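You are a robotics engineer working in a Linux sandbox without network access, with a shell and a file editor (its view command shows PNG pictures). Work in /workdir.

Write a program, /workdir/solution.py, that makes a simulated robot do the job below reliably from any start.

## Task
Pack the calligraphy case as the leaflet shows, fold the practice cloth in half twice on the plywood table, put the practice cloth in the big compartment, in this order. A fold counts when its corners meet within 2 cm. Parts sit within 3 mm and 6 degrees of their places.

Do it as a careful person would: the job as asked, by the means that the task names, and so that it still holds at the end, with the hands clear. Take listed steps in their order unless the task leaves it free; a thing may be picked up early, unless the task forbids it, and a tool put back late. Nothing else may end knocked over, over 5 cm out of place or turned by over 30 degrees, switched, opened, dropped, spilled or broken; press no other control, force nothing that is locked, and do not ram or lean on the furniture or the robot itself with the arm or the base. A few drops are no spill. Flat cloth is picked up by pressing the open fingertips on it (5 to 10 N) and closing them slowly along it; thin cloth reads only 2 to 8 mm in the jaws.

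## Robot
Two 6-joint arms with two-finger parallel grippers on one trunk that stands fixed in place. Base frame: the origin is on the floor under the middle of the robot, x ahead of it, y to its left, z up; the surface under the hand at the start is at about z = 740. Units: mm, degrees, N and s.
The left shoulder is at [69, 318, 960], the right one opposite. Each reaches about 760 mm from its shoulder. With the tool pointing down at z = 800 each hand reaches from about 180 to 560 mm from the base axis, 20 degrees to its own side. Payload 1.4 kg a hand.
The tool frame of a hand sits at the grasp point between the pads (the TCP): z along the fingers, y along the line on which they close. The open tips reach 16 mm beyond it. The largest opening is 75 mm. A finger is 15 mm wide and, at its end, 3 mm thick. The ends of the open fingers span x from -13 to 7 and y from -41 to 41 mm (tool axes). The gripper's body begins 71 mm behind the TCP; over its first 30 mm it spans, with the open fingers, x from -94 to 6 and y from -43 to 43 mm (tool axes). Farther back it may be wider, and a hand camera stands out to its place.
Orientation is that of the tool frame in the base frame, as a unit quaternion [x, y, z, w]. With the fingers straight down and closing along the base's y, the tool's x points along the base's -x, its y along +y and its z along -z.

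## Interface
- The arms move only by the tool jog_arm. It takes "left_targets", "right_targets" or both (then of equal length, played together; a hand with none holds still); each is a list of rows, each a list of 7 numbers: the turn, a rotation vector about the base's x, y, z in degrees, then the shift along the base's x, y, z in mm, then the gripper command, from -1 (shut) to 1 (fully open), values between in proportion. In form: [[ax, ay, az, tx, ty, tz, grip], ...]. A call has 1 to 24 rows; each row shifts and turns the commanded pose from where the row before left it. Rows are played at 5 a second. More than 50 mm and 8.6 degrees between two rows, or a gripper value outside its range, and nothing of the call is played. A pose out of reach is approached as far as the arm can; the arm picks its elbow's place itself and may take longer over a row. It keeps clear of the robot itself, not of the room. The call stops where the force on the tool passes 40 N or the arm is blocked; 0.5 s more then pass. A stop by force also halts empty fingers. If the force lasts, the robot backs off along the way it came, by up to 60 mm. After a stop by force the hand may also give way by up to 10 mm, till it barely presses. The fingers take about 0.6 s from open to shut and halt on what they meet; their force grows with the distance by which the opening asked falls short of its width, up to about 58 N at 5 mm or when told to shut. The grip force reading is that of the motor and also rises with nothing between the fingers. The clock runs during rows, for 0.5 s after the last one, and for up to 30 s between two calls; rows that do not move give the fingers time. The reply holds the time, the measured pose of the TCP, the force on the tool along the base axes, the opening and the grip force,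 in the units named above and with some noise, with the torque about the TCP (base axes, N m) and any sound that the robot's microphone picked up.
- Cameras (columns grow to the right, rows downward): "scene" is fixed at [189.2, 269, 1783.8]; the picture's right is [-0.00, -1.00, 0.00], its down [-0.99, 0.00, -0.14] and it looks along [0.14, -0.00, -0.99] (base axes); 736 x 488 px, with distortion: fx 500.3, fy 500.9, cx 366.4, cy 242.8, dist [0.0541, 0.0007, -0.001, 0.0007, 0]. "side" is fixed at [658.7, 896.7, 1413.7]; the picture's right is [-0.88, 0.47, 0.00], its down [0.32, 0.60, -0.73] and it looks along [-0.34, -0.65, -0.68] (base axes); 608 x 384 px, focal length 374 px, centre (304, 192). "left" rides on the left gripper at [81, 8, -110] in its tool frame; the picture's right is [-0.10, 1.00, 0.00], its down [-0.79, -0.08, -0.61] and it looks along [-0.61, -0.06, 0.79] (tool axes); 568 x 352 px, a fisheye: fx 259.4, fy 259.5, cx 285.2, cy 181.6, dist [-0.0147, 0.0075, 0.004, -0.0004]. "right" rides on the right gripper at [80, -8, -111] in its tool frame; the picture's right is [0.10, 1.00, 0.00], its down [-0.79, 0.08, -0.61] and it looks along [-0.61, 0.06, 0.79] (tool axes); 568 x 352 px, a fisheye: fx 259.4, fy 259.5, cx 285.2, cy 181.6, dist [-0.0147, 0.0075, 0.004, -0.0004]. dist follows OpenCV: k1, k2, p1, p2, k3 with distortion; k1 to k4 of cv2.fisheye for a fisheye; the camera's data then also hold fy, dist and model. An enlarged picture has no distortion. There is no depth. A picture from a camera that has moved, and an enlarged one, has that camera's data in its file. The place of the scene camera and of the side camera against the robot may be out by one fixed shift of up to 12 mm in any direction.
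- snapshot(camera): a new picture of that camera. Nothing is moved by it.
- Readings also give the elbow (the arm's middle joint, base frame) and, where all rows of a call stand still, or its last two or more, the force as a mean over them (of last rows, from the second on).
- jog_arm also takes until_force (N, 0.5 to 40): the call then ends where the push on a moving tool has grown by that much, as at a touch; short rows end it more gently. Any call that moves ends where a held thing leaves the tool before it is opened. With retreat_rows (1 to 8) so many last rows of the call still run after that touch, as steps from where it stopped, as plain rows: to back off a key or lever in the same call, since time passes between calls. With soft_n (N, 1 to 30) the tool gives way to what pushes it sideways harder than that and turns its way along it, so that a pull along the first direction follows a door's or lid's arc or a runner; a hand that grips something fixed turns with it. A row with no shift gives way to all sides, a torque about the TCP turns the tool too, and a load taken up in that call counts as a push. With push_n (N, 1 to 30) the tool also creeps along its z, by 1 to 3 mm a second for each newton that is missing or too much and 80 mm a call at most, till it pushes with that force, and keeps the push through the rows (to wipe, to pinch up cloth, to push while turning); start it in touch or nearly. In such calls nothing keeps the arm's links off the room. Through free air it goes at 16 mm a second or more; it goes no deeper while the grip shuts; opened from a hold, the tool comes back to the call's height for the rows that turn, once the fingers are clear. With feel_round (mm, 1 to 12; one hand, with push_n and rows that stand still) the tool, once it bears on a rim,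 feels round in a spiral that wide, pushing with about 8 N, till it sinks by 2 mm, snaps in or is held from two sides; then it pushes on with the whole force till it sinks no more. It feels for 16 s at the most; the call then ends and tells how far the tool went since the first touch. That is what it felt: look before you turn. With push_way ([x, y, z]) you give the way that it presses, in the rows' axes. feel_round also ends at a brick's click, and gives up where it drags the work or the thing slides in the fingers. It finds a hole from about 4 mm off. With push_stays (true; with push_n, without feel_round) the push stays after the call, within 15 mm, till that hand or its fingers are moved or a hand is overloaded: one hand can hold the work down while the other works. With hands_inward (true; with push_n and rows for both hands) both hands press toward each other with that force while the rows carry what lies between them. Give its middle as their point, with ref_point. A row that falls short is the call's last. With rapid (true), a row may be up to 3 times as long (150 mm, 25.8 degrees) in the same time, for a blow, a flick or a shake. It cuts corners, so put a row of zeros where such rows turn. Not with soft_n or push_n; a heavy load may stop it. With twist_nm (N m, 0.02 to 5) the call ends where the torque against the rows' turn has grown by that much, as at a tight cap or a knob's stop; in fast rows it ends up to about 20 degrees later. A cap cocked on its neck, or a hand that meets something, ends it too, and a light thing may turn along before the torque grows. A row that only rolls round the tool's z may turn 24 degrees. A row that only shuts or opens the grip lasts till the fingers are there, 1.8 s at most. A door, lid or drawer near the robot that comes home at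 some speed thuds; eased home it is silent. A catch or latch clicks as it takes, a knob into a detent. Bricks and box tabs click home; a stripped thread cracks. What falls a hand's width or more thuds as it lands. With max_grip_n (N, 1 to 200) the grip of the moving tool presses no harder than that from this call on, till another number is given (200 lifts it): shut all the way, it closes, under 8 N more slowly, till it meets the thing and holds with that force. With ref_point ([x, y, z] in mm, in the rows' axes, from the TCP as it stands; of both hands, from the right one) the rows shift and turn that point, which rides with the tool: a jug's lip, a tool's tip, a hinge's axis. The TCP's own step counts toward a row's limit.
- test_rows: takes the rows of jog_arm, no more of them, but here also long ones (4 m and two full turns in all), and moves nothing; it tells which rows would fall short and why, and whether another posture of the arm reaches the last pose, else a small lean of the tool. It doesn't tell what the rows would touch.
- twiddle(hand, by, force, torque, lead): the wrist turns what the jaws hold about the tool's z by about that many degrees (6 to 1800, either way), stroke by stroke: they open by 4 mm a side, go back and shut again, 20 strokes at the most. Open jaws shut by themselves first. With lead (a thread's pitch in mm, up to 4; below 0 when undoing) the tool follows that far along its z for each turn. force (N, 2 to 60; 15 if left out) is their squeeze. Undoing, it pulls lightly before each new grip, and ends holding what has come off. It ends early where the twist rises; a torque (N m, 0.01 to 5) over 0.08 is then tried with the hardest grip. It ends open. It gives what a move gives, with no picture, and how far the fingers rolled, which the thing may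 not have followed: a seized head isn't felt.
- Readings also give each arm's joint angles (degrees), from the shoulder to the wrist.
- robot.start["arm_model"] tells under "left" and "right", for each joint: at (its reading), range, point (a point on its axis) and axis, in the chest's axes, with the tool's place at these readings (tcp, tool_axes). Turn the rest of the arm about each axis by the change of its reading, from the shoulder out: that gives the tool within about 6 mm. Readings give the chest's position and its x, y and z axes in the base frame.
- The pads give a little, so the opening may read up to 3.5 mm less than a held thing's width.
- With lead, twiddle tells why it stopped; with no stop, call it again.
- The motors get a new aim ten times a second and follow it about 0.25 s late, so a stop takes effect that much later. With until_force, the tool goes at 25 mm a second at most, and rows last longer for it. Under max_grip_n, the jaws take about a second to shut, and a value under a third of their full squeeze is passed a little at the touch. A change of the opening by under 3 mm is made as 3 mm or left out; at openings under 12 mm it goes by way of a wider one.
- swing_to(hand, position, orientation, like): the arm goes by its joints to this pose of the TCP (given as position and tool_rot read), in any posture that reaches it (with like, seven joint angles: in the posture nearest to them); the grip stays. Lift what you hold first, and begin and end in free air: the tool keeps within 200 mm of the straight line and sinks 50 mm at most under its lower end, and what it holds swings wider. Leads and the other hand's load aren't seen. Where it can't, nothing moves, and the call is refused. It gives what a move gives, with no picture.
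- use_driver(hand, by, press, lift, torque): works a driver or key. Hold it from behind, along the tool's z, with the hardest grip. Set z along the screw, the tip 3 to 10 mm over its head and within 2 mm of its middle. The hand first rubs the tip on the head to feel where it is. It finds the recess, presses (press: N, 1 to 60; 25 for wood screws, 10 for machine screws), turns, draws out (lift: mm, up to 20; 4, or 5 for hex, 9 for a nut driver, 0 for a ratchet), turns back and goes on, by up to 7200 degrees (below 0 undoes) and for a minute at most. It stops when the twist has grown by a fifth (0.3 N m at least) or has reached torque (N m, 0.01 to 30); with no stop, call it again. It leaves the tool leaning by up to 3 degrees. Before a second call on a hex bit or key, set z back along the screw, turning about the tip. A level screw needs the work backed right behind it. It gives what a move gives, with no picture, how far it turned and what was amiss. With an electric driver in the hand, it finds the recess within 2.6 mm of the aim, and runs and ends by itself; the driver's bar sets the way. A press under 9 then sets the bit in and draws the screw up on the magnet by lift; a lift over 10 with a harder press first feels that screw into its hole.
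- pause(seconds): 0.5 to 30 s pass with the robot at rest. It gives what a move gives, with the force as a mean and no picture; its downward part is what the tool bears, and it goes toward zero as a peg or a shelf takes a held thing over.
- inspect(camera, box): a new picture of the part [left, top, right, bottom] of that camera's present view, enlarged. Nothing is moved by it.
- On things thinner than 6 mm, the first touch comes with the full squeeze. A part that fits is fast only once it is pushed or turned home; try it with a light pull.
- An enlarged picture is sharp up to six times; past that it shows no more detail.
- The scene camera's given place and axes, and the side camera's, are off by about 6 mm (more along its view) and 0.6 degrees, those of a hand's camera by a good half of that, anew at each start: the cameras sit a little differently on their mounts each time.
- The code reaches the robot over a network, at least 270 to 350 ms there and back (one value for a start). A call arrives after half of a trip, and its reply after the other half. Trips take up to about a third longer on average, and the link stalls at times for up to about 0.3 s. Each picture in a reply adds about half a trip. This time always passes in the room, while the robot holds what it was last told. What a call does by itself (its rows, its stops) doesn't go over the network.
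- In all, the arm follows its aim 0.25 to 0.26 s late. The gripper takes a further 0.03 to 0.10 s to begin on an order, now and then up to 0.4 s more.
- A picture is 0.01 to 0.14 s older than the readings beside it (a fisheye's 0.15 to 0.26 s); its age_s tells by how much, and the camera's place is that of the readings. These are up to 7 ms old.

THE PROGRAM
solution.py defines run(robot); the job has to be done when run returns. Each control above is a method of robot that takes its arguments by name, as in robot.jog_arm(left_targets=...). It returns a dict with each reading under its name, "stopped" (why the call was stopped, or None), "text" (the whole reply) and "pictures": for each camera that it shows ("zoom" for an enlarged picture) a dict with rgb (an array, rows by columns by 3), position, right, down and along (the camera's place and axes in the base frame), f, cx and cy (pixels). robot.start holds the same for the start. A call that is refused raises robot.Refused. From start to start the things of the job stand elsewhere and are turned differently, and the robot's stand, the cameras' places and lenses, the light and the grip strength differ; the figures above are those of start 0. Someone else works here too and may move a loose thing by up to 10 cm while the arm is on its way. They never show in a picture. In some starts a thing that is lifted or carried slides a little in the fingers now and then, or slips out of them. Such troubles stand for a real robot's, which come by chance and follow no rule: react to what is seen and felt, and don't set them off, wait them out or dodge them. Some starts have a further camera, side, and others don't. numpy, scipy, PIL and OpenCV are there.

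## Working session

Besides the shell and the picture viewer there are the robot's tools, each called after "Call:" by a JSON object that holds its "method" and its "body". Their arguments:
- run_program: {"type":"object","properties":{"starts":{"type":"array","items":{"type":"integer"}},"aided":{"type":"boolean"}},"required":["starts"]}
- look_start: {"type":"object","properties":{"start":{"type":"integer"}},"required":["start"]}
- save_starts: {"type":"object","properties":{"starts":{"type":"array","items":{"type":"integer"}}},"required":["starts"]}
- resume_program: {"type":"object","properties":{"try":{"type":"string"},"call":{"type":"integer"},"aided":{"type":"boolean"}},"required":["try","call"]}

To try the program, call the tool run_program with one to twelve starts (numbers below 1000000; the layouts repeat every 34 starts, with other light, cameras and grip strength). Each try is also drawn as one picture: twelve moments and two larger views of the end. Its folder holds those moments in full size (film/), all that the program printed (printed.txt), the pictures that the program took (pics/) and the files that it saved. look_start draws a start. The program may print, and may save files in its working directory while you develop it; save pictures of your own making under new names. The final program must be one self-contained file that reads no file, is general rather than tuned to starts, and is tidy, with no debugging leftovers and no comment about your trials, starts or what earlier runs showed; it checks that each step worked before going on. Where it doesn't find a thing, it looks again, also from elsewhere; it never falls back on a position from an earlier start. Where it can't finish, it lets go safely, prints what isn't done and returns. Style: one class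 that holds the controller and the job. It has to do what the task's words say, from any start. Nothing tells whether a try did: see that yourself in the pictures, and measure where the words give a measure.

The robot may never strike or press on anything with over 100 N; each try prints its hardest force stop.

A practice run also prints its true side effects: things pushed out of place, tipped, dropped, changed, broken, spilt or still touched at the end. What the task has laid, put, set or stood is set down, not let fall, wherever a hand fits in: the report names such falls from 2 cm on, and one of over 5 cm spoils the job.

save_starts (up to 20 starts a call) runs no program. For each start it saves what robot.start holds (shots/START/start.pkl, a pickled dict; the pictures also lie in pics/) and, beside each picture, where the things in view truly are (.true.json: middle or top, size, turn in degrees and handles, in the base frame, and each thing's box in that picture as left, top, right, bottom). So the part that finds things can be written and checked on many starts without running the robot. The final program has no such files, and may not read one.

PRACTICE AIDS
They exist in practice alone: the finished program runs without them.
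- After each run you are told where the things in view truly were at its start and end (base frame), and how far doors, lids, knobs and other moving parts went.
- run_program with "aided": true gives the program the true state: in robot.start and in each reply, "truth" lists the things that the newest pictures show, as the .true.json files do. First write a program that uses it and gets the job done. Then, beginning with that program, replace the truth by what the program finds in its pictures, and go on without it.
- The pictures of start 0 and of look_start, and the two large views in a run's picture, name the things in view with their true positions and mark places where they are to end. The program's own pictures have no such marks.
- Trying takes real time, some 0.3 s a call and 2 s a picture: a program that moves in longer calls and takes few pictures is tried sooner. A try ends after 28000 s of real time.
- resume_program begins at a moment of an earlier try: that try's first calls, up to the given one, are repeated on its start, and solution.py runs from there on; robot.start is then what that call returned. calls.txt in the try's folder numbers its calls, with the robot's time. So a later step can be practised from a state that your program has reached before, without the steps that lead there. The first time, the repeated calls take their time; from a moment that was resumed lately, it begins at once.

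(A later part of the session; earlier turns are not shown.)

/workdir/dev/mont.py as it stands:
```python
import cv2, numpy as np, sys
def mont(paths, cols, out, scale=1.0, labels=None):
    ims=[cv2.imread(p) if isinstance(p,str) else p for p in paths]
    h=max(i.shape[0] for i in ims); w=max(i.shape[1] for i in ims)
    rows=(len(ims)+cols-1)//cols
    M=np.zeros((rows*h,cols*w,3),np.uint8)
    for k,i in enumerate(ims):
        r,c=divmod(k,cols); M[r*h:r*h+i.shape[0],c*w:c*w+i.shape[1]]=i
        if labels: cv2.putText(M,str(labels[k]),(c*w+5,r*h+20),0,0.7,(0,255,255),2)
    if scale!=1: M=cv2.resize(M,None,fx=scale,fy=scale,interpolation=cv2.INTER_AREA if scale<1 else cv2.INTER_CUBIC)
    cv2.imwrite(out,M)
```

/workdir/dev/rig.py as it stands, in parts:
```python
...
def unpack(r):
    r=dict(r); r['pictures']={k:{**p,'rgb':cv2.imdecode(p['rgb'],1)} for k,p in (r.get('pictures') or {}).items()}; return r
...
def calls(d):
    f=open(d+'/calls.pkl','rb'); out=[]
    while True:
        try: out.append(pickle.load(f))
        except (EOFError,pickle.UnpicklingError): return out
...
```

```bash
cd /workdir && cat src/20_vision.py src/30_things.py
```

```text
# ------------------------------------------------------------------------------------------ shapes

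def rectangle(length, width, z, at=(0, 0)):
    corners = ((1, 1), (-1, 1), (-1, -1), (1, -1))
    return np.array([[at[0] + a * length / 2, at[1] + b * width / 2, z] for a, b in corners], float)


def block(length, width, bottom, top, at=(0, 0)):
    return np.vstack([rectangle(length, width, z, at) for z in (bottom, top)])


def circle(radius, z, at=(0, 0), count=32):
    a = np.arange(count) * 2 * np.pi / count
    return np.c_[at[0] + radius * np.cos(a), at[1] + radius * np.sin(a), np.full(count, float(z))]


def lathe(*profile, count=32):
    return np.vstack([circle(radius, z, count=count) for radius, z in profile])


def make_shape(solids, marks=()):
    """A union of convex solids (point sets), with the edges that can show in a picture.

    A mark is a closed line on the surface: its points, the normal of its face (None for a turned
    side) and its polarity (1 if it is darker inside, else 0).
    """
    planes, edges = [], []
    for points in solids:
        hull = ConvexHull(points)
        planes.append(np.unique(hull.equations.round(5), axis=0))
        for i, (corners, neighbours) in enumerate(zip(hull.simplices, hull.neighbors)):
            for k, j in enumerate(neighbours):
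                n1, n2 = hull.equations[i, :3], hull.equations[j, :3]
                if j > i and n1 @ n2 < 0.9999:
                    a, b = points[np.delete(corners, k)]
                    if np.cross(n1, n2) @ (b - a) < 0:
                        a, b = b, a
                    edges.append([*a, *b, *n1, *n2, n1 @ n2 < 0.8, 0])
    for points, normal, polarity in marks:
        for a, b in zip(points, np.roll(points, -1, 0)):
            n = unit((a + b) * [1, 1, 0]) if normal is None else normal
            edges.append([*a, *b, *n, *n, 1, polarity])
    e = np.array(edges, float)
    return Record(solids=list(solids), points=np.vstack(solids), planes=planes, a=e[:, :3],
                  b=e[:, 3:6], n1=e[:, 6:9], n2=e[:, 9:12], sharp=e[:, 12] > 0, polarity=e[:, 13])


def ray_depth(shape, eye, rays):
    """How far each unit ray from the eye goes before it enters the shape; infinite if it misses."""
    depth = np.full(len(rays), np.inf)
    for planes in shape.planes:
        slope = rays @ planes[:, :3].T
        slope[np.abs(slope) < 1e-9] = 1e-9
        t = -(planes[:, :3] @ eye + planes[:, 3] + 0.05) / slope
        enter, leave = np.where(slope < 0, t, -np.inf).max(1), np.where(slope > 0, t, np.inf).min(1)
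        depth = np.where((enter < leave) & (leave > 0), np.minimum(depth, enter), depth)
    return depth


def hidden(body, eye, points):
    """Which of the points the body hides from the eye."""
    back = inverse(body.pose)
    eye = apply(back, eye)
    sight = apply(back, points) - eye
    rays, out = unit(sight), np.zeros(len(points), bool)
    centre = body.shape.points.mean(0)
    near = norm(np.cross(centre - eye, rays)) < norm(body.shape.points - centre).max()
    if near.any():
        out[near] = ray_depth(body.shape, eye, rays[near]) < norm(sight[near]) - 0.4
    return out


# ---------------------------------------------------------------------------------------- pictures

def camera_pose(picture):
    T = shift(picture['position'])
    axes = np.array([picture[k] for k in ('right', 'down', 'along')], float).T
    T[:3, :3] = Rotation.from_matrix(axes).as_matrix()
    return T


def make_view(picture, carrier, mount=np.eye(4), blockers=()):
    """A picture from a camera that sits at mount on a carrier (anything with a pose).

    The blockers are shapes that ride on the carrier and hide part of the picture.
    """
    smooth = cv2.GaussianBlur((picture['rgb'].astype(np.float32) / 255) ** 0.75, (0, 0), 0.7)
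    return Record(picture=picture, image=smooth, carrier=carrier, mount=mount, blockers=blockers)


def eye_pose(view):
    return view.carrier.pose @ view.mount


def pixels(lens, points):
    """The pixel indices of points given in the camera's axes."""
    x, y, z = np.moveaxis(points, -1, 0)
    k = lens.get('dist')
    if lens.get('model') == 'fisheye':
        r = np.hypot(x, y) + 1e-12
        t = np.arctan2(r, z)
        scale = t * np.polyval([*k[3::-1], 1], t * t) / r
        u, v = x * scale, y * scale
    else:
        u, v = x / np.maximum(z, 1), y / np.maximum(z, 1)
        if lens.get('model') == 'radial':
            r2 = u * u + v * v
            scale = np.polyval([k[4], k[1], k[0], 1], r2)
            u, v = (u * scale + 2 * k[2] * u * v + k[3] * (r2 + 2 * u * u),
                    v * scale + 2 * k[3] * u * v + k[2] * (r2 + 2 * v * v))
    f = lens['f']
    return np.stack([f * u + lens['cx'], lens.get('fy', f) * v + lens['cy']], -1) - 0.5


def project(view, points):
    return pixels(view.picture, apply(inverse(eye_pose(view)), points))


def in_picture(view, uv, margin=3):
    lens = view.picture
    size = np.array(lens['rgb'].shape[1::-1])
    inside = ((uv > margin) & (uv < size - 1 - margin)).all(-1)
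    if lens.get('model') == 'fisheye':
        inside &= norm(uv - (lens['cx'], lens['cy'])) < 1.08 * lens['f'] - margin
    return inside


def sample(image, uv):
    """The image at a two-dimensional array of pixel positions."""
    uv = uv.astype(np.float32)
    return cv2.remap(image, uv[..., 0], uv[..., 1], cv2.INTER_LINEAR,
                     borderMode=cv2.BORDER_REPLICATE)


def outline(view, body, spacing, others=()):
    """Points along the body's visible edges, spacing pixels apart, and their outward normals."""
    shape, to_camera = body.shape, inverse(eye_pose(view)) @ body.pose
    eye = origin(inverse(to_camera))
    sight = unit(eye - shape.a)
    f1, f2 = (sight * shape.n1).sum(1), (sight * shape.n2).sum(1)
    rim = (f1 > 0) != (f2 > 0)
    shown = np.flatnonzero(rim | (shape.sharp & (f1 > 0.05) & (f2 > 0.05)))
    along = shape.b - shape.a
    lengths = norm(along[shown]) * view.picture['f'] / norm(eye - (shape.a + along / 2)[shown])
    ends = np.cumsum(lengths)
    stations = np.arange(spacing / 2, lengths.sum(), spacing)
    k = np.searchsorted(ends, stations)
    edge = shown[k]
    points = shape.b[edge] - along[edge] * ((ends[k] - stations) / lengths[k])[:, None]
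    seen = apply(to_camera, points)
    uv = pixels(view.picture, seen)
    keep = np.flatnonzero((seen[:, 2] > 20) & in_picture(view, uv))
    riders = [Record(shape=s, pose=view.carrier.pose) for s in view.blockers]
    for other in [body, *riders, *(b for b in others if b is not body)]:
        keep = keep[~hidden(other, origin(eye_pose(view)), apply(body.pose, points[keep]))]
    edge = edge[keep]
    way = unit(along[edge]) * np.where(f1[edge] > 0, 0.1, -0.1)[:, None]
    ahead = pixels(view.picture, seen[keep] + way @ to_camera[:3, :3].T)
    return Record(points=points[keep], uv=uv[keep], rim=rim[edge], polarity=shape.polarity[edge],
                  normal=unit(ahead - uv[keep])[:, ::-1] * [-1, 1])


def seek_edges(view, line, reach):
    """For each outline point: how far along its normal the likeliest edge lies, and its weight."""
    steps = np.arange(-reach - 1, reach + 1.01, 0.5)
    across = line.uv[:, None] + steps[:, None] * line.normal[:, None]
    tangent = line.normal[:, None, ::-1] * [1, -1]
    profile = sum(sample(view.image, across + k * tangent) for k in (-1.2, 0, 1.2)) / 3
    change = profile[:, 2:] - profile[:, :-2]
    slope = np.where(line.polarity[:, None] * change.sum(2) < 0, 0, norm(change))
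    middle, steps = slope[:, 1:-1], steps[2:-2]
    peaks = (middle >= slope[:, :-2]) & (middle > slope[:, 2:]) & (middle > 0.006)
    merit = peaks * np.sqrt(middle) * np.exp(-(steps / reach) ** 2)
    row, k = np.arange(len(merit)), merit.argmax(1)
    before, peak, after = slope[row, k], slope[row, k + 1], slope[row, k + 2]
    offset = steps[k] + 0.25 * (before - after) / np.minimum(before - 2 * peak + after, -1e-9)
    weight = np.where(merit[row, k] > 0, np.minimum(1, peak / 0.03), 0)
    return np.where(weight > 0, offset, 0), weight


def unknown(thing, spread, prior=None):
    """A pose to be fitted, with its prior: six spreads, or a covariance, in its own axes."""
    spread = np.asarray(spread, float)
    covariance = np.diag(spread ** 2) if spread.ndim == 1 else spread
    return Record(thing=thing, prior=thing.pose if prior is None else prior,
                  weight=np.linalg.inv(covariance))


def align(views, bodies, unknowns, reaches, others=(), spacing=5):
    """Move the unknown poses (of bodies or camera carriers) till the bodies' edges meet the views'.

    Edges are sought within each of the reaches (pixels) in turn. Returns, for each body, how many
    outline points were in view and what share of them found its edge, and the information that
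    the edges hold on the unknowns.
    """
    slots = {id(u.thing): slice(6 * k, 6 * k + 6) for k, u in enumerate(unknowns)}
    size = 6 * len(unknowns)
    information = np.zeros((size, size))
    for reach in reaches:
        rows, offsets, weights, owners = [], [], [], []
        for view in views:
            for number, body in enumerate(bodies):
                line = outline(view, body, spacing, [*bodies, *others])
                if not len(line.uv):
                    continue
                offset, weight = seek_edges(view, line, reach)
                world = apply(body.pose, line.points)
                slope = np.stack([((project(view, world + 0.05 * d) - line.uv) * line.normal).sum(1)
                                  for d in np.eye(3)], 1) / 0.05
                row = np.zeros((len(world), size))
                for thing, sign in ((body, 1), (view.carrier, -1)):
                    if id(thing) in slots:
                        own, lever = sign * slope @ thing.pose[:3, :3], apply(inverse(thing.pose), world)
                        row[:, slots[id(thing)]] = np.c_[np.radians(np.cross(lever, own)), own]
                rows.append(row)
                offsets.append(offset)
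                weights.append(weight)
                owners.append(np.full(len(world), number))
        if not rows:
            return Record(count=np.zeros(len(bodies)), share=np.zeros(len(bodies)),
                          information=information)
        J, offset, weight, owner = map(np.concatenate, (rows, offsets, weights, owners))
        prior, pull, step = np.zeros((size, size)), np.zeros(size), np.zeros(size)
        for u in unknowns:
            k = slots[id(u.thing)]
            prior[k, k], pull[k] = u.weight, u.weight @ untwist(inverse(u.thing.pose) @ u.prior)
        for narrowing in (2, 3, 4, 5):
            scale = max(0.7, reach / narrowing)
            trust = weight / (1 + ((offset - J @ step) / scale) ** 2) ** 2 * 0.3 / scale
            information = (J.T * trust) @ J
            step = np.linalg.solve(information + prior, (J.T * trust) @ offset + pull)
        for u in unknowns:
            u.thing.pose = u.thing.pose @ twist(step[slots[id(u.thing)]])
    met = np.minimum(1, 2 * weight) * (np.abs(offset - J @ step) < 1)
    count = np.bincount(owner, minlength=len(bodies))
    return Record(count=count, share=np.bincount(owner, met, len(bodies)) / np.maximum(count, 1),
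                  information=information)


def best_slide(view, bodies, span, others=(), spacing=9):
    """The shift of the bodies' outlines in the picture, within span pixels, that meets most edges."""
    lines = [outline(view, body, spacing, [*bodies, *others]) for body in bodies]
    uv, normal, polarity = (np.concatenate([getattr(line, key) for line in lines])
                            for key in ('uv', 'normal', 'polarity'))
    if not len(uv):
        return np.zeros(2)
    steps = np.linspace(-span, span, 2 * int(span / 1.5) + 1)
    slides = np.stack(grid(steps, steps), 1)
    moved = uv + slides[:, None]
    change = sample(view.image, moved + 1.2 * normal) - sample(view.image, moved - 1.2 * normal)
    slope = np.where(polarity * change.sum(2) < 0, 0, norm(change))
    return slides[np.tanh(slope / 0.06).mean(1).argmax()]


def plan_view(view, low, high, z, cell):
    """The colours on the plane at height z, rows along x and columns along y; NaN where unseen."""
    xs, ys = np.arange(low[0], high[0], cell), np.arange(low[1], high[1], cell)
    points = np.stack(np.broadcast_arrays(xs[:, None], ys, z), -1)
    uv = project(view, points)
    colour = sample(view.picture['rgb'], uv).astype(np.float32) + 1
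    return np.where(in_picture(view, uv, 0)[..., None], colour, np.nan)


# ------------------------------------------------------------------------------------------ things

INSERT = 22.0
FLOOR = 4.0
BOARD_TOP = 9.0


def case_shape():
    """The case, from the middle of its underside, with the big compartment toward +y."""
    walls = [block(4.5, 375, 0, 26, (s * 122.4, 0)) for s in (1, -1)]
    walls += [block(240.3, 4.5, 0, 26, (0, s * 185.25)) for s in (1, -1)]
    inside = [block(240.3, 190, 0, INSERT, (0, -88)), block(240.3, 176, 0, FLOOR, (0, 95))]
    pockets = [rectangle(213.3, 14, INSERT, (0, y)) for y in (-9, -39)]
    pockets += [rectangle(92, 18, INSERT, (x, -73)) for x in (56, -56)]
    pockets += [rectangle(87, 54, INSERT, (-64, -136)), rectangle(22, 22, INSERT, (24, -164)),
                circle(24, INSERT, (86, -138)), circle(17, INSERT, (24, -117))]
    return make_shape(walls + inside, [(rim, UP, 1) for rim in pockets])


def finger_solids(gap, grown=0.0):
    """The two fingers in tool axes, from their cross sections: z, x from, x to, y from, y to."""
    sections = ((16, -5.9, 5.3, 0, 3), (-9.3, -26.8, 6.3, 0.34, 6.4), (-45.5, -56.8, 6.3, 2.5, 21.3),
                (-71, -94, 6.3, 3.5, 22))
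    return [np.array([[x, side * (gap / 2 + y), z + grown]
                      for z, x0, x1, y0, y1 in pair
                      for x in (x0 - grown, x1 + grown) for y in (y0 - grown, y1 + grown)])
            for pair in zip(sections, sections[1:]) for side in (1, -1)]


def finger_outline(gap):
    """The fingers' ends as dark silhouettes, without the seams between their sections."""
    shape = make_shape(finger_solids(gap))
    low, high = np.sort([shape.a[:, 2], shape.b[:, 2]], 0)
    kept = (low > -50) & ((high > low) | (low > 0))
    for key in ('a', 'b', 'n1', 'n2'):
        setattr(shape, key, getattr(shape, key)[kept])
    shape.sharp, shape.polarity = np.zeros(kept.sum(), bool), np.ones(kept.sum())
    return shape


def gripper_blocker(gap):
    return make_shape(finger_solids(gap, 1.5) + [block(120, 130, -120, -60, (-44, 0))])


CASE = case_shape()
BOARD = make_shape([block(330, 240, 0, BOARD_TOP)])
```

```bash
cd /workdir && cat src/40_control.py
```

```text
class Job:
    """The controller of the robot and the job that it does."""

    def __init__(self, robot):
        self.robot = robot
        self.random = np.random.default_rng(0)
        self.arms = {hand: self.new_arm(hand) for hand in SIDE}
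        self.overhead = Record(pose=camera_pose(robot.start['pictures']['scene']))
        self.case = Record(shape=CASE, pose=None)
        self.board = Record(shape=BOARD, pose=None)
        self.parts = []

    # ---------------------------------------------------------------------------------------- arms

    def new_arm(self, hand):
        start = self.robot.start
        pose = self.read_pose(start, hand)
        mount = inverse(pose) @ camera_pose(start['pictures'][hand])
        return Record(command=pose, q=backward(hand, pose), slack=np.zeros(6), grip=1.0,
                      gap=start[hand + '_finger_gap'], adrift=True, errors=ERROR_MEAN.copy(),
                      doubt=np.diag(ERROR_SPREAD ** 2), droop=DROOP.copy(), friction=FRICTION.copy(),
                      given_mount=mount, mount=mount, held=None, hold=None)

    @staticmethod
    def read_pose(reply, hand):
        T = shift(reply[hand + '_position'])
        T[:3, :3] = Rotation.from_quat(reply[hand + '_tool_rot']).as_matrix()
        return T

    def links(self, hand, errors=None):
        """The true angles of an arm's links."""
        arm = self.arms[hand]
        errors = arm.errors if errors is None else errors
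        return arm.q + joint_errors(hand, arm.q, errors) + errors[LASH] * arm.slack

    def tool(self, hand):
        return true_pose(hand, self.links(hand), self.arms[hand].errors)

    def readings_for(self, hand, links):
        errors = self.arms[hand].errors
        return links - joint_errors(hand, links - joint_errors(hand, links, errors), errors)

    def reach_margin(self, hand, T):
        """Degrees left to the nearest joint limit at these tool poses; negative out of reach."""
        errors = self.arms[hand].errors
        q = true_links(hand, T, errors) - errors[OFFSET]
        return np.nan_to_num(np.minimum(q - JOINT_LOW, JOINT_HIGH - q).min(-1), nan=-90.0)

    def note(self, reply):
        """Take over the readings of a reply. The local calibration fades with the way gone."""
        for hand, arm in self.arms.items():
            q = backward(hand, self.read_pose(reply, hand))
            gone = q - arm.q
            arm.q, arm.gap = q, reply[hand + '_finger_gap']
            kept = np.ones(36)
            kept[LOCAL] = np.exp(-norm(gone) / 50 - min(norm(gone), 1) / 12)
            arm.errors = arm.errors * kept
            arm.doubt = arm.doubt * np.outer(kept, kept) + np.diag((1 - kept ** 2) * ERROR_SPREAD ** 2)
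        return reply

    def swing(self, hand, T):
        """Go through free air to a pose as it is read; this also fixes the commanded pose."""
        arm = self.arms[hand]
        before = arm.q
        self.note(self.robot.swing_to(hand=hand, position=origin(T).tolist(),
                                      orientation=Rotation.from_matrix(T[:3, :3]).as_quat().tolist()))
        arm.command, arm.adrift = T, False
        arm.slack = np.clip(arm.slack + (arm.q - before) / 0.25, -1, 1)

    def send(self, commands, grips=None, **options):
        """Play commanded poses, a row each, for one hand or both. False if the arms were stopped."""
        count = len(next(iter(commands.values())))
        rows = {}
        for hand, poses in commands.items():
            arm = self.arms[hand]
            before = np.concatenate([arm.command[None], poses[:-1]])
            grip = np.broadcast_to((grips or {}).get(hand, arm.grip), count)
            rows[hand + '_targets'] = np.c_[untwist(poses @ inverse(before))[:, :3],
                                            origin(poses) - origin(before), grip]
            arm.command, arm.grip = poses[-1], float(grip[-1])
        for part in np.array_split(np.arange(count), -(-count // 24)):
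            reply = self.note(self.robot.jog_arm(
                **{key: value[part].tolist() for key, value in rows.items()}, **options))
            if reply['stopped'] or 'out of reach' in reply['text']:
                for hand in commands:
                    arm = self.arms[hand]
                    arm.command, arm.adrift = forward(hand, arm.q), True
                    arm.grip = float(rows[hand + '_targets'][part[-1], 6])
                return False
        return True

    def move(self, paths, pace=30.0, grips=None, rest=1):
        """Take one hand or both through true tool poses, by at most pace mm a row.

        Each joint's command leads it by its friction, so that it arrives where it should.
        """
        ways, counts = {}, 1
        for hand, path in paths.items():
            way = true_links(hand, np.reshape(path, (-1, 4, 4)), self.arms[hand].errors)
            if np.isnan(way).any():
                raise RuntimeError(f'a pose is out of the {hand} arm\'s reach')
            ways[hand] = way = np.vstack([self.links(hand), way])
            poses = forward(hand, way)
            steps = untwist(inverse(poses[:-1]) @ poses[1:])
            need = np.max([norm(steps[:, 3:]), 5 * norm(steps[:, :3]),
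                           4 * np.abs(np.diff(way, axis=0)).max(1)], 0)
            counts = np.maximum(counts, np.ceil(need / pace).astype(int))
        aims, last = {}, {}
        for hand, way in ways.items():
            arm = self.arms[hand]
            links = np.vstack([np.linspace(a, b, n + 1)[1:] for a, b, n in zip(way, way[1:], counts)])
            legs = np.diff(way, axis=0)
            sense = np.sign(legs) * (np.abs(legs) > 0.04)
            slack = []
            for leg_sense in sense:
                arm.slack = np.where(leg_sense == 0, arm.slack, leg_sense)
                slack.append(arm.slack)
            aim = (self.readings_for(hand, links) - arm.errors[LASH] * np.repeat(slack, counts, 0)
                   + arm.droop + arm.friction * np.repeat(sense, counts, 0))
            aims[hand] = np.vstack([backward(hand, arm.command), aim] + [aim[-1]] * rest)
            last[hand] = legs[-1]
        done = self.send(self.within_row_limits(aims), grips)
        return done

    @staticmethod
    def within_row_limits(aims):
        """Commanded poses along joint angles, with every step that is too long for a row halved."""
        while True:
            poses = {hand: forward(hand, q) for hand, q in aims.items()}
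            steps = np.array([untwist(inverse(T[:-1]) @ T[1:]) for T in poses.values()])
            long = np.flatnonzero(((norm(steps[..., :3]) > 8.4) | (norm(steps[..., 3:]) > 49)).any(0))
            if not len(long):
                return {hand: T[1:] for hand, T in poses.items()}
            aims = {hand: np.insert(q, long + 1, (q[long] + q[long + 1]) / 2, 0)
                    for hand, q in aims.items()}

    def set_gap(self, hand, gap, rows=1, **options):
        """Open or shut the fingers to a gap, over so many rows, with the arm at rest."""
        arm = self.arms[hand]
        grips = np.linspace(arm.grip, np.clip(gap / 37.5 - 1, -1, 1), rows + 1)[1:]
        return self.send({hand: np.repeat(arm.command[None], rows, 0)}, {hand: grips}, **options)

    def park(self, hand):
        self.swing(hand, forward(hand, PARKED * [SIDE[hand], 1, 1, 1, 1, 1]))

    # ------------------------------------------------------------------------------------- cameras

    def scene_view(self, centre=None, width=None):
        """A picture from above: all of it, or enlarged so that it spans width mm about a point."""
        if centre is None:
            return make_view(self.robot.snapshot(camera='scene')['pictures']['scene'], self.overhead)
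        lens = self.robot.start['pictures']['scene']
        size = np.array(lens['rgb'].shape[1::-1], float)
        seen = apply(inverse(self.overhead.pose), centre)
        box = size * np.clip(width * lens['f'] / seen[2] / size[0], 1 / 6, 1)
        corner = np.clip(pixels(lens, seen) - box / 2, 0, size - box)
        reply = self.robot.inspect(camera='scene', box=np.r_[corner, corner + box].astype(int).tolist())
        picture = reply['pictures']['zoom']
        given = inverse(camera_pose(lens)) @ camera_pose(picture)
        return make_view(picture, self.overhead, given)

    def hand_view(self, hand):
        """A picture from a hand at rest, on a carrier that stands for the tool."""
        arm = self.arms[hand]
        for _ in range(4):
            picture = self.robot.snapshot(camera=hand)['pictures'][hand]
            pose = camera_pose(picture) @ inverse(arm.given_mount)
            crept = norm(origin(pose) - origin(forward(hand, arm.q)))
            arm.q = backward(hand, pose)
            if crept < 1.0:
                break
        return make_view(picture, Record(pose=self.tool(hand)), arm.mount, [gripper_blocker(arm.gap)])

    def tool_doubt(self, hand):
        """How the tool's pose varies with the arm's errors, and the covariance that results."""
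        arm = self.arms[hand]
        back = inverse(self.tool(hand))
        varied = [true_pose(hand, self.links(hand, e), e) for e in arm.errors + 0.01 * np.eye(36)]
        slope = untwist(back @ np.array(varied)).T / 0.01
        return slope, slope @ arm.doubt @ slope.T + np.diag([0.02] * 3 + [0.05] * 3) ** 2

    def localise(self, hand, view, landmarks, others=()):
        """Find the tool's pose from the landmarks in its picture and calibrate the arm with it."""
        arm, tool = self.arms[hand], view.carrier
        slope, doubt = self.tool_doubt(hand)
        expected, best = tool.pose, None
        spread = np.sqrt(np.diag(doubt))
        blur = view.picture['f'] * (np.radians(spread[:3].max()) + spread[3:].max() / 250)
        span = float(np.clip(2 * blur, 4, 30))
        for attempt in range(16 if span > 10 else 4):
            scatter = self.random.multivariate_normal(np.zeros(6), doubt) * min(attempt, 2) * 0.6
            tool.pose = expected @ twist(scatter)
            if span > 10 or attempt:
                u, v = np.degrees(best_slide(view, landmarks, max(span, 10), others) / view.picture['f'])
                tool.pose = tool.pose @ view.mount @ twist([v, -u, 0, 0, 0, 0]) @ inverse(view.mount)
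            reaches = [r for r in (10, 7, 5) if r < span or attempt] + [4, 3, 2]
            fit = align([view], landmarks, [unknown(tool, doubt, expected)], reaches, others, 6)
            fit.met, fit.pose = fit.share @ fit.count / max(fit.count.sum(), 1), tool.pose
            if best is None or fit.met > best.met:
                best = fit
            if best.met > 0.75:
                break
        found = best.met > 0.6 and best.count.sum() > 40
        if found:
            gain = arm.doubt @ slope.T
            weight = best.information @ np.linalg.inv(np.eye(6) + doubt @ best.information)
            arm.errors = arm.errors + gain @ np.linalg.solve(doubt, untwist(inverse(expected) @ best.pose))
            arm.doubt = arm.doubt - gain @ weight @ gain.T
        tool.pose = self.tool(hand)
        return found

    def find_mount(self, hand, picture):
        """Fit the camera's place on the hand to the outline of the fingers."""
        arm = self.arms[hand]
        fingers = Record(shape=finger_outline(arm.gap), pose=np.eye(4))
        camera = Record(pose=None)
        view, best = make_view(picture, camera), (0, arm.mount)
        for depth in (0, 3, -3):
            camera.pose = arm.given_mount @ lift(depth)
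            slide = best_slide(view, [fingers], 16, spacing=3) * 115 / picture['f']
            camera.pose = camera.pose @ shift([*-slide, 0])
            prior = unknown(camera, [0.3] * 3 + [3] * 3, arm.given_mount)
            fit = align([view], [fingers], [prior], [6, 4, 3, 2, 2], spacing=2)
            best = max(best, (fit.share[0], camera.pose), key=lambda pair: pair[0])
        arm.mount = best[1]
        return best[0]

    # --------------------------------------------------------------------------- case, board, arms

    @staticmethod
    def find_slab(view, length, width, z, channels):
        """The pose of the rectangle inside which the ratio of two colour channels is highest."""
        cell, low = 3.0, np.array([60.0, -700.0])
        colour = plan_view(view, low, (860, 950), TABLE + z, cell)
        tint = cv2.GaussianBlur(np.log(colour[..., channels[0]] / colour[..., channels[1]]), (0, 0), 0.8)
        centre = (tint.shape[1] / 2, tint.shape[0] / 2)
        a, b = round(length / cell / 2), round(width / cell / 2)
        best = None
        for yaw in range(-30, 31, 2):
            spin = cv2.getRotationMatrix2D(centre, -yaw, 1)
            image = cv2.warpAffine(tint, spin, tint.shape[::-1], borderValue=np.nan)
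            score = 1
            for axis, half, box in ((0, a, (2 * b, 1)), (1, b, (1, 2 * a))):
                rise = np.roll(image, -1, axis) - np.roll(image, 1, axis)
                for sign in (1, -1):
                    side = cv2.blur(np.nan_to_num(np.clip(sign * rise, 0, 0.25), nan=0.04), box)
                    score = score * np.roll(side, sign * half, axis)
            score[:a] = score[-a:] = score[:, :b] = score[:, -b:] = 0
            row, column = np.unravel_index(score.argmax(), score.shape)
            if best is None or score.max() > best[0]:
                place = cv2.invertAffineTransform(spin) @ (column, row, 1)
                best = score.max(), shift([*(low + cell * place[::-1]), TABLE]) @ turn(Z, yaw)
        return best[1]

    def find_furniture(self):
        """Locate the case and the board; their known sizes also set the scene camera right."""
        flat = [1e-3, 1e-3, 3, 20, 20, 1e-3]
        given = self.overhead.pose
        for _ in range(3):
            whole = self.scene_view()
            self.case.pose = self.find_slab(whole, 240, 366, 24, (0, 1))
            self.board.pose = self.find_slab(whole, 330, 240, BOARD_TOP, (2, 0))
            bodies = [self.case, self.board]
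            unknowns = [unknown(body, flat) for body in bodies]
            unknowns.append(unknown(self.overhead, [0.5, 0.5, 0.4, 4, 4, 8], given))
            align([whole], bodies, unknowns, [4, 3, 2, 2], spacing=3)
            views = [self.scene_view(origin(body.pose), 600) for body in bodies]
            fit = align(views, bodies, unknowns, [4, 3, 2, 2], spacing=3)
            if fit.share.min() > 0.55:
                return
        raise RuntimeError('the case or the parts board was not found')

    def landmarks(self):
        return [self.case, self.board]

    def gaze(self, hand, target, height, swivel=0.0, tilt=10.0):
        """A tool pose at a height over the table, with the camera looking toward the target."""
        yaw = heading(target - shoulder(hand))
        for back in range(0, 400, 20):
            place = apply(turn(Z, yaw), (-back, 0, 0)) + (*target[:2], TABLE + height)
            T = hand_pose(place, yaw + swivel, tilt)
            if self.reach_margin(hand, T) > 4:
                break
        return T

    def calibrate(self, hand):
        """Show the case to an arm's camera from several poses, then the board to the left one."""
        side, case, board = SIDE[hand], self.case.pose, self.board.pose
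        stops = [(apply(case, (-40, 60 * side, 0)), 190, 0, 10),
                 (apply(case, (-60, 40 + 90 * side, 0)), 140, 40 * side, 25),
                 (apply(case, (-30, 70 + 130 * side, 0)), 130, -30 * side, 0)]
        if hand == 'left':
            stops += [(apply(board, (-30, -60, 0)), 190, 0, 10), (apply(board, (0, 0, 0)), 160, 40, 25)]
        found = 0
        for number, stop in enumerate(stops):
            self.swing(hand, self.gaze(hand, *stop))
            self.note(self.robot.pause(seconds=1.0))
            view = self.hand_view(hand)
            if not number:
                self.find_mount(hand, view.picture)
                view.mount = self.arms[hand].mount
            found += self.localise(hand, view, self.landmarks())
        if found < 2:
            raise RuntimeError(f'the {hand} camera does not recognise the case')
```

```bash
cd /workdir; echo ------; cat dev/rig.py; echo ------; cat dev/lab.py; echo -----; cat solution.py; echo ----; cat dev/build.py; cat dev/truth.py; cat dev/m.py
```

```text
------
"""dev only: recording proxy, replay, tracing, drawing"""
import os
os.environ['OMP_NUM_THREADS']=os.environ['OPENBLAS_NUM_THREADS']='1'
import sys,pickle,time,copy,functools,traceback,numpy as np,cv2
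sys.path.insert(0,'/workdir/dev')
import main as M
from main import *
np.set_printoptions(precision=2,suppress=True,linewidth=220)
def pack(r):
    r=dict(r); r['pictures']={k:{**p,'rgb':cv2.imencode('.png',p['rgb'],[cv2.IMWRITE_PNG_COMPRESSION,1])[1]} for k,p in (r.get('pictures') or {}).items()}; return r
def unpack(r):
    r=dict(r); r['pictures']={k:{**p,'rgb':cv2.imdecode(p['rgb'],1)} for k,p in (r.get('pictures') or {}).items()}; return r
STATE=Record(f=None,n=0,t=0,truth={},depth=0,job=None)
def log(*a):
    print(f'[{STATE.n:3d} {STATE.t:5.0f}]'+' '*STATE.depth,*a,file=STATE.f or sys.stdout,flush=True)
def seen(r):
    STATE.t=r.get('time_s',STATE.t)
    if r.get('truth'): STATE.truth=r['truth']
class Recorder:
    def __init__(s,robot):
        s.robot=robot; s.start=robot.start; s.Refused=robot.Refused; s.f=open('calls.pkl','wb'); pickle.dump(('start',{},pack(s.start)),s.f); STATE.f=open('log.txt','w'); seen(s.start)
    def __getattr__(s,name):
        def call(**kw):
            try: r=getattr(s.robot,name)(**kw)
            except s.Refused as e:
                log('REFUSED',name,e); pickle.dump((name,kw,str(e)),s.f); s.f.flush(); raise
            STATE.n+=1; seen(r); pickle.dump((name,kw,pack(r)),s.f); s.f.flush()
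            if r.get('stopped') or 'out of reach' in r.get('text',''): log('STOP',name,r['text'][:300].replace('\n',' | '))
            return r
        return call
def calls(d):
    f=open(d+'/calls.pkl','rb'); out=[]
    while True:
        try: out.append(pickle.load(f))
        except (EOFError,pickle.UnpicklingError): return out
class Done(BaseException): pass
class Replay:
    class Refused(Exception): pass
    def __init__(s,d,until=None): s.c=calls(d); s.start=unpack(s.c[0][2]); s.k=0; s.until=until; STATE.n=0; seen(s.start)
    def __getattr__(s,name):
        def call(**kw):
            s.k+=1
            if s.k>=len(s.c) or s.c[s.k][0]!=name or (s.until and STATE.n>=s.until): raise Done(s.k,name)
            r=s.c[s.k][2]
            if isinstance(r,str): raise s.Refused(r)
            STATE.n+=1; seen(r); return unpack(r)
        return call
def after(owner,name,fn,before=None):
    old=getattr(owner,name); static=isinstance(getattr(owner,'__dict__',{}).get(name),staticmethod)
    @functools.wraps(old)
    def new(*a,**k):
        pre=before(*a,**k) if before else None
        r=old(*a,**k)
        try: fn(r,*a,**k) if not before else fn(r,pre,*a,**k)
        except Exception: log('trace error',traceback.format_exc())
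        return r
    setattr(owner,name,staticmethod(new) if static else new)
def draw(view,bodies,scale=1,others=(),colour=(0,255,0)):
    im=cv2.resize(view.picture['rgb'][:,:,::-1],None,fx=scale,fy=scale,interpolation=cv2.INTER_CUBIC)
    for b in bodies:
        for u in outline(view,b,3/scale,[*bodies,*others]).uv: cv2.circle(im,tuple(int(round(x*16)) for x in (u+.5)*scale-.5),8,colour,-1,cv2.LINE_AA,4)
    return im
LAST=Record(fit=None,n=0)
def keep(r,*a,**k): LAST.fit=r; LAST.n+=1
after(M,'align',keep)
def pre(s,hand,view,*a,**k): LAST.n=0; return view.carrier.pose,time.process_time(),np.sqrt(np.diag(s.tool_doubt(hand)[1]))
after(Job,'localise',lambda r,p,s,hand,view,*a,**k:log('localise',hand,r,'tries',LAST.n,LAST.fit.count,LAST.fit.share,'corr',untwist(inverse(p[0])@view.carrier.pose),'sd',p[2],'cpu',round(time.process_time()-p[1],2)),pre)
after(Job,'find_mount',lambda r,s,hand,*a:log('mount',hand,r,origin(s.arms[hand].mount),untwist(inverse(s.arms[hand].given_mount)@s.arms[hand].mount)))
after(Job,'find_furniture',lambda r,s:log('case',untwist(s.case.pose),'board',untwist(s.board.pose),LAST.fit.share,'cam',untwist(inverse(camera_pose(s.robot.start['pictures']['scene']))@s.overhead.pose)))
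def moved(r,s,paths,*a,**k):
    for h,p in paths.items():
        T=np.reshape(p,(-1,4,4))[-1]; N=s.tool(h); arm=s.arms[h]
        log('move',h,'' if r else 'STOPPED','to',origin(T).round(1),'err',(origin(N)-origin(T)).round(1),untwist(N@inverse(T))[:3].round(1),'lead',(backward(h,arm.command)-arm.q).round(1),'gap',arm.gap)
after(Job,'move',moved)
------
from rig import *
import re
def start_number(): return int(re.search(r'start(\d+)',os.getcwd()).group(1))
class Lab(Job):
    shots=0
    def setup(s):
        for h in SIDE: s.park(h)
        s.find_furniture(); b=origin(s.board.pose)
        c=s.true('calligraphy case',s.robot.start['truth']); 
        s.tw=s.case.pose@inverse(shift([*c['centre'][:2],740])) if c else s.case.pose@inverse(shift([*(np.array(s.true('big compartment')['top'][:2])-(0,95)),740]))
        for dx in(-110,130): s.scene_view(b+(dx,-20,0),520)
        for h in ('right','left'): s.calibrate(h); s.park(h)
    def true(s,name,t=None):
        x=[x for x in (t or STATE.truth) if x['name']==name]; return x[0] if x else None
    def corners(s): return apply(s.tw,s.true('practice cloth')['own_corners'])
    def shot(s,tag,centre=None,width=600,cam='scene'):
        if cam=='scene': p=s.scene_view(centre,width).picture
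        elif cam=='side':
            if 'side' not in s.robot.start['pictures']: return
            L=s.robot.start['pictures']['side']; X_=apply(inverse(camera_pose(L)),centre); size=np.array(L['rgb'].shape[1::-1]); box=size*min(1,width*L['f']/X_[2]/size[0]); c=np.clip(pixels(L,X_)-box/2,0,size-box)
            p=s.robot.inspect(camera='side',box=np.r_[c,c+box].astype(int).tolist())['pictures']['zoom']
        else: p=s.robot.snapshot(camera=cam)['pictures'][cam]
        cv2.imwrite(f'x{s.shots:02d}_{tag}.png',p['rgb'][:,:,::-1]); s.shots+=1
        c=s.true('practice cloth')
        if c: log(tag,np.array(c['own_corners']).round().astype(int).tolist(),c.get('lies_open'),c['top_z'])
    def tip_pose(s,P,R):
        T=R.copy(); T[:3,3]=P-R[:3,2]*16+UP*5.6*abs(R[2,0]); return T
    def clear(s,hand,T):
        pts=apply(T,np.vstack([block(108,124,-120,-62,(-42,0)),block(30,30,-125,-95,(81,8*SIDE[hand]))]))
        return ~((pts[...,0]<172)&(pts[...,2]<905)).any(-1)
    def pinch_pose(s,hand,P,closing):
        best=None
        for yaw in (closing-90,closing+90):
            for tilt in range(-35,46,5):
                T=s.tip_pose(P,hand_pose((0,0,0),yaw,tilt)); m=s.reach_margin(hand,T)
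                cost=abs(tilt)+0.1*abs(true_links(hand,T,s.arms[hand].errors)[5])+max(0,8-m)*3
                if m>1 and s.clear(hand,T) and (best is None or cost<best[0]): best=cost,T,yaw,tilt
        log('pinch pose',hand,P,best[2:]); return best[1]
    def reachable(s,hand,P,R):
        az=heading(P-shoulder(hand))
        for t in range(0,60,3):
            T=s.tip_pose(P,turn(Z,az)@turn(Y,-t)@turn(Z,-az)@R)
            if s.reach_margin(hand,T)>3: return T
        raise RuntimeError(f'{hand} {P}')
    def pinch(s,poses,gap,force=7):
        for h,T in poses.items():
            s.swing(h,lift(110)@T)
        g={h:gap/37.5-1 for h in poses}
        s.move({h:[lift(z)@T for z in(70,40,20)] for h,T in poses.items()},20,g)
        s.move({h:[lift(z)@T for z in(10,2)] for h,T in poses.items()},5)
        still=lambda n:{h:np.repeat(s.arms[h].command[None],n,0) for h in poses}
        s.send(still(16),{h:np.r_[[g[h]]*6,np.linspace(g[h],-1,9)[1:],-1,-1] for h in poses},push_n=force,push_way=[0,0,-1])
        for h in poses: log('pinched',h,s.arms[h].gap,origin(s.tool(h))-origin(poses[h]),untwist(s.tool(h)@inverse(poses[h]))[:3])
    def unpress(s,hands):
        s.send({h:lift(np.array([15,30,45.]))@s.arms[h].command for h in hands})
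        for h in hands: s.swing(h,forward(h,s.arms[h].q))
-----
import sys; sys.path.insert(0,'/workdir/dev')
from lab import *
def run(robot):
    j=Lab(Recorder(robot)); j.setup(); v=start_number()//34
    j.shot('flat',origin(j.case.pose)+(16,359,0),700)
    C=j.corners(); C=C[np.argsort(C[:,0])]; near=C[:2][np.argsort(C[:2,1])]; mid=C.mean(0)
    gap,ang,inx,iny=[(30,0,12,15),(30,0,21,15),(36,45,15,15),(30,90,12,12)][v]
    P={}; poses={}
    for h,c in zip(('right','left'),near):
        sg=-SIDE[h]; P[h]=np.array([c[0]+inx,c[1]+sg*iny,741.]); poses[h]=j.pinch_pose(h,P[h],ang*sg)
    j.pinch(poses,gap)
    for h in P: j.shot('shut',cam=h)
    j.unpress(P); R={h:poses[h]@shift([0,0,0]) for h in P}
    for h in R: R[h]=R[h].copy(); R[h][:3,3]=0
    at=lambda h,x,z,dy=0:j.reachable(h,np.array([x,P[h][1]+dy,740+z]),R[h])
    x0=P['left'][0]
    j.move({h:[at(h,x0+10,80),at(h,x0+20,140),at(h,x0+20,190)] for h in P},20)
    j.shot('up',mid,700); j.shot('up',mid+(0,0,50),800,'side')
    C=j.corners(); far=C[np.argsort(C[:,0])][2:]; far=dict(zip(('right','left'),far[np.argsort(far[:,1])]))
    def way(h):
        e=far[h][0]-8; dy=far[h][1]-SIDE[h]*iny-P[h][1]
        return [at(h,e-165,165,dy/2),at(h,e-110,125,dy),at(h,e-55,75,dy),at(h,e-15,28,dy),at(h,e,8,dy)]
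    j.move({h:way(h) for h in P},15)
    j.shot('down',mid,600,'side')
    for h in P: j.shot('down',cam=h)
    j.send({h:np.repeat(j.arms[h].command[None],4,0) for h in P},{h:np.linspace(-1,-0.2,5)[1:] for h in P})
    j.move({h:[shift((10,0,20))@j.tool(h),shift((0,0,80))@j.tool(h)] for h in P},15)
    for h in P: j.park(h)
    j.shot('done',mid,600); j.shot('done',mid,600,'side')
    if v==0:
        h='left'; j.swing(h,hand_pose((330,300,830)))
        r=j.robot.test_rows(left_targets=[[0,0,0,-5,0,0,1]]*24); log(r)
    log('end')
----
import glob
open('/workdir/dev/main.py','w').write(''.join(open(f).read() for f in sorted(glob.glob('/workdir/src/[0-9]*.py'))))
import json, glob, pickle, numpy as np
def truth(k):
    out=[]
    for c in ['scene','side','left','right']:
        try: t=json.load(open(f'/workdir/shots/{k}/pics/000_{c}.true.json'))['things']
        except FileNotFoundError: continue
        for x in t:
            key=(x['name'],tuple(x.get('centre',x.get('top'))))
            if key not in [(y['name'],tuple(y.get('centre',y.get('top')))) for y in out]: out.append(x)
    return out
def start(k): return pickle.load(open(f'/workdir/shots/{k}/start.pkl','rb'))
import sys,glob,os; sys.path.insert(0,'/workdir/dev')
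from mont import mont
fs=[f for a in sys.argv[3:] for f in sorted(glob.glob(a))]
mont(fs,int(sys.argv[1]),'/workdir/view/a.png',float(sys.argv[2]),[os.path.basename(f)[:-4] for f in fs])
```

```bash
cd /workdir && cat dev/t6.py; ls start0/pics shots/0 pics | head -60
```

```text
from ba import *
from mont import mont
UP=np.array([0,0,1.])
def alongx(P): return np.c_[P[:,2],P[:,1],6-P[:,0]]
FN={
'seal paste pot':(lambda g:([turned((g[0],0),(g[1],22))],[(ring(g[2],22),UP,0),(ring(g[1],g[3]),None,0),(ring(g[1],g[4]),None,0)]),[23,23,18,4,9],22),
'paste pot cover':(lambda g:([turned((g[0],0),(g[0],g[1])),turned((g[2],g[1]),(g[2],g[3]),(g[4],g[5])),turned((g[4],g[5]),(g[6],g[7]),(g[8],29))],[]),[17,8,23,11,6,15,7,26,5],29),
'black ink bottle':(lambda g:([turned((g[0],0),(g[0],g[1]),(g[2],g[3])),turned((g[4],g[3]),(g[4],66))],[(ring(g[0],z),None,0) for z in g[5:9]]),[16,44,9,52,9.5,14,24,30,40],66),
'stone seal':(lambda g:([block(g[0],g[0],0,g[1]),block(g[2],g[2],g[1]+1,56)],[]),[20,50,20],56),
'ink stone':(lambda g:([block(g[0],g[1],0,22)],[(rect(g[2],g[3],22),UP,0)]),[85,52,73,40],22),
'ink stone cover':(lambda g:([block(g[0],g[1],g[2],17),block(g[3],g[4],0,g[2])],[]),[85,52,9,71,38],17),
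'brass paperweight':(lambda g:([block(g[0],g[1],0,g[2])],[]),[90,16,18],18)}
D=[x for s in(15,31) for x in pickle.load(open(f'../runs/005_start{s}/survey.pkl','rb'))]
rng=np.random.default_rng(0); ims=[]
for name,(fn,g0,H) in FN.items():
    g0=np.array(g0,float); sh=Shape(*fn(g0)); obs=[]
    for cam,n,p,c in D:
        if n=='full': tr=c
        if n!=name: continue
        t=[x for x in tr if x['name']==n and np.allclose(x['centre'],c)][0]; best=None
        v=View(p)
        for k in range(14):
            a=rng.uniform(0,360) if t['tilt']<80 else t['yaw']+90*k
            R=rotm(t['tilt']*np.array([np.cos(np.radians(a)),np.sin(np.radians(a)),0]))@rz(t['yaw']+90)
            T=pose(R,c-R@[0,0,H/2]); v.T=v.given.copy(); shift_search(v,[(sh,T)],60,step=3)
            T=v.given@inv(v.T)@T; v.T=v.given.copy(); ob=[[v],T,[]]
            for reach in(8,6,4,3,2):
                o=outline(v,sh,T,2); off,w=seek(v,o,reach); C=inv(v.T)@T; G=jac(v,apply(C,o['P']),o['n'])@C[:3,:3]
                J=np.hstack([np.radians(np.cross(o['P'],G)),G]); w=w/(1+(off/reach*2)**2)
                T=T@twist(np.linalg.solve((J.T*w)@J+np.eye(6)*0.3,(J.T*w)@off))
            q=((np.abs(off)<1)*np.minimum(w*2,1)).mean()
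            if best is None or q>best[0]: best=(q,T)
            if t['tilt']==0 and k>1: break
        obs.append([[v],best[1],[]])
    g=geom_ba(fn,g0,obs,[5,5,4,4,3,3,2,2,2],False,2.,step=1.5,sigp=(3,3,3,.7,.7,.7)); print(name,g)
    sh=Shape(*fn(g))
    for o in obs[:4]:
        v=o[0][0]; u=v.project(apply(o[1],[0,0,H/2])).astype(int); im=np.pad(draw(v,[(sh,o[1])]),((130,130),(130,130),(0,0)))
        ims.append(im[u[1]+10:u[1]+250,u[0]+10:u[0]+250])
mont(ims,7,'../view/a.png',0.9)
pics:

shots/0:
pics
start.pkl

start0/pics:
000_left.json
000_left.png
000_right.json
000_right.png
000_scene.json
000_scene.png
000_side.json
000_side.png
```

View /workdir/start0/pics/000_scene.png

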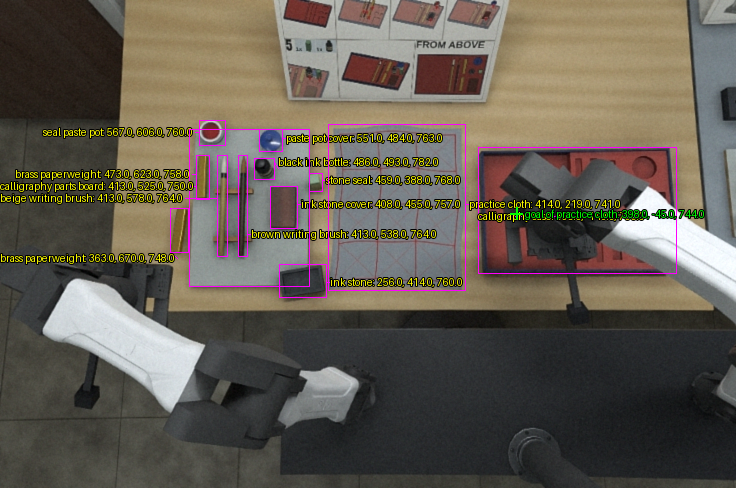

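```bash
cd /workdir && cat > dev/t11.py <<'EOF'
from rig import *
from mont import mont
ims=[]
for d in ['010_start9','010_start13','011_start34']:
    c=calls('../runs/'+d)
    z=[unpack(r)['pictures']['zoom'] for n,k,r in c if n=='inspect'][2:4]
    ims+=[p['rgb'][:,:,::-1] for p in z]
    print([(p['rgb'].shape,round(p['f'])) for p in z])
mont(ims,2,'../view/a.png',1.0)
EOF
cd dev && python t11.py; cat mont.py
```

```text
[((486, 736, 3), 1293), ((486, 736, 3), 1400)]
[((486, 736, 3), 1539), ((486, 736, 3), 1632)]
[((486, 736, 3), 1408), ((486, 736, 3), 1444)]
import cv2, numpy as np, sys
def mont(paths, cols, out, scale=1.0, labels=None):
    ims=[cv2.imread(p) if isinstance(p,str) else p for p in paths]
    h=max(i.shape[0] for i in ims); w=max(i.shape[1] for i in ims)
    rows=(len(ims)+cols-1)//cols
    M=np.zeros((rows*h,cols*w,3),np.uint8)
    for k,i in enumerate(ims):
        r,c=divmod(k,cols); M[r*h:r*h+i.shape[0],c*w:c*w+i.shape[1]]=i
        if labels: cv2.putText(M,str(labels[k]),(c*w+5,r*h+20),0,0.7,(0,255,255),2)
    if scale!=1: M=cv2.resize(M,None,fx=scale,fy=scale,interpolation=cv2.INTER_AREA if scale<1 else cv2.INTER_CUBIC)
    cv2.imwrite(out,M)
```

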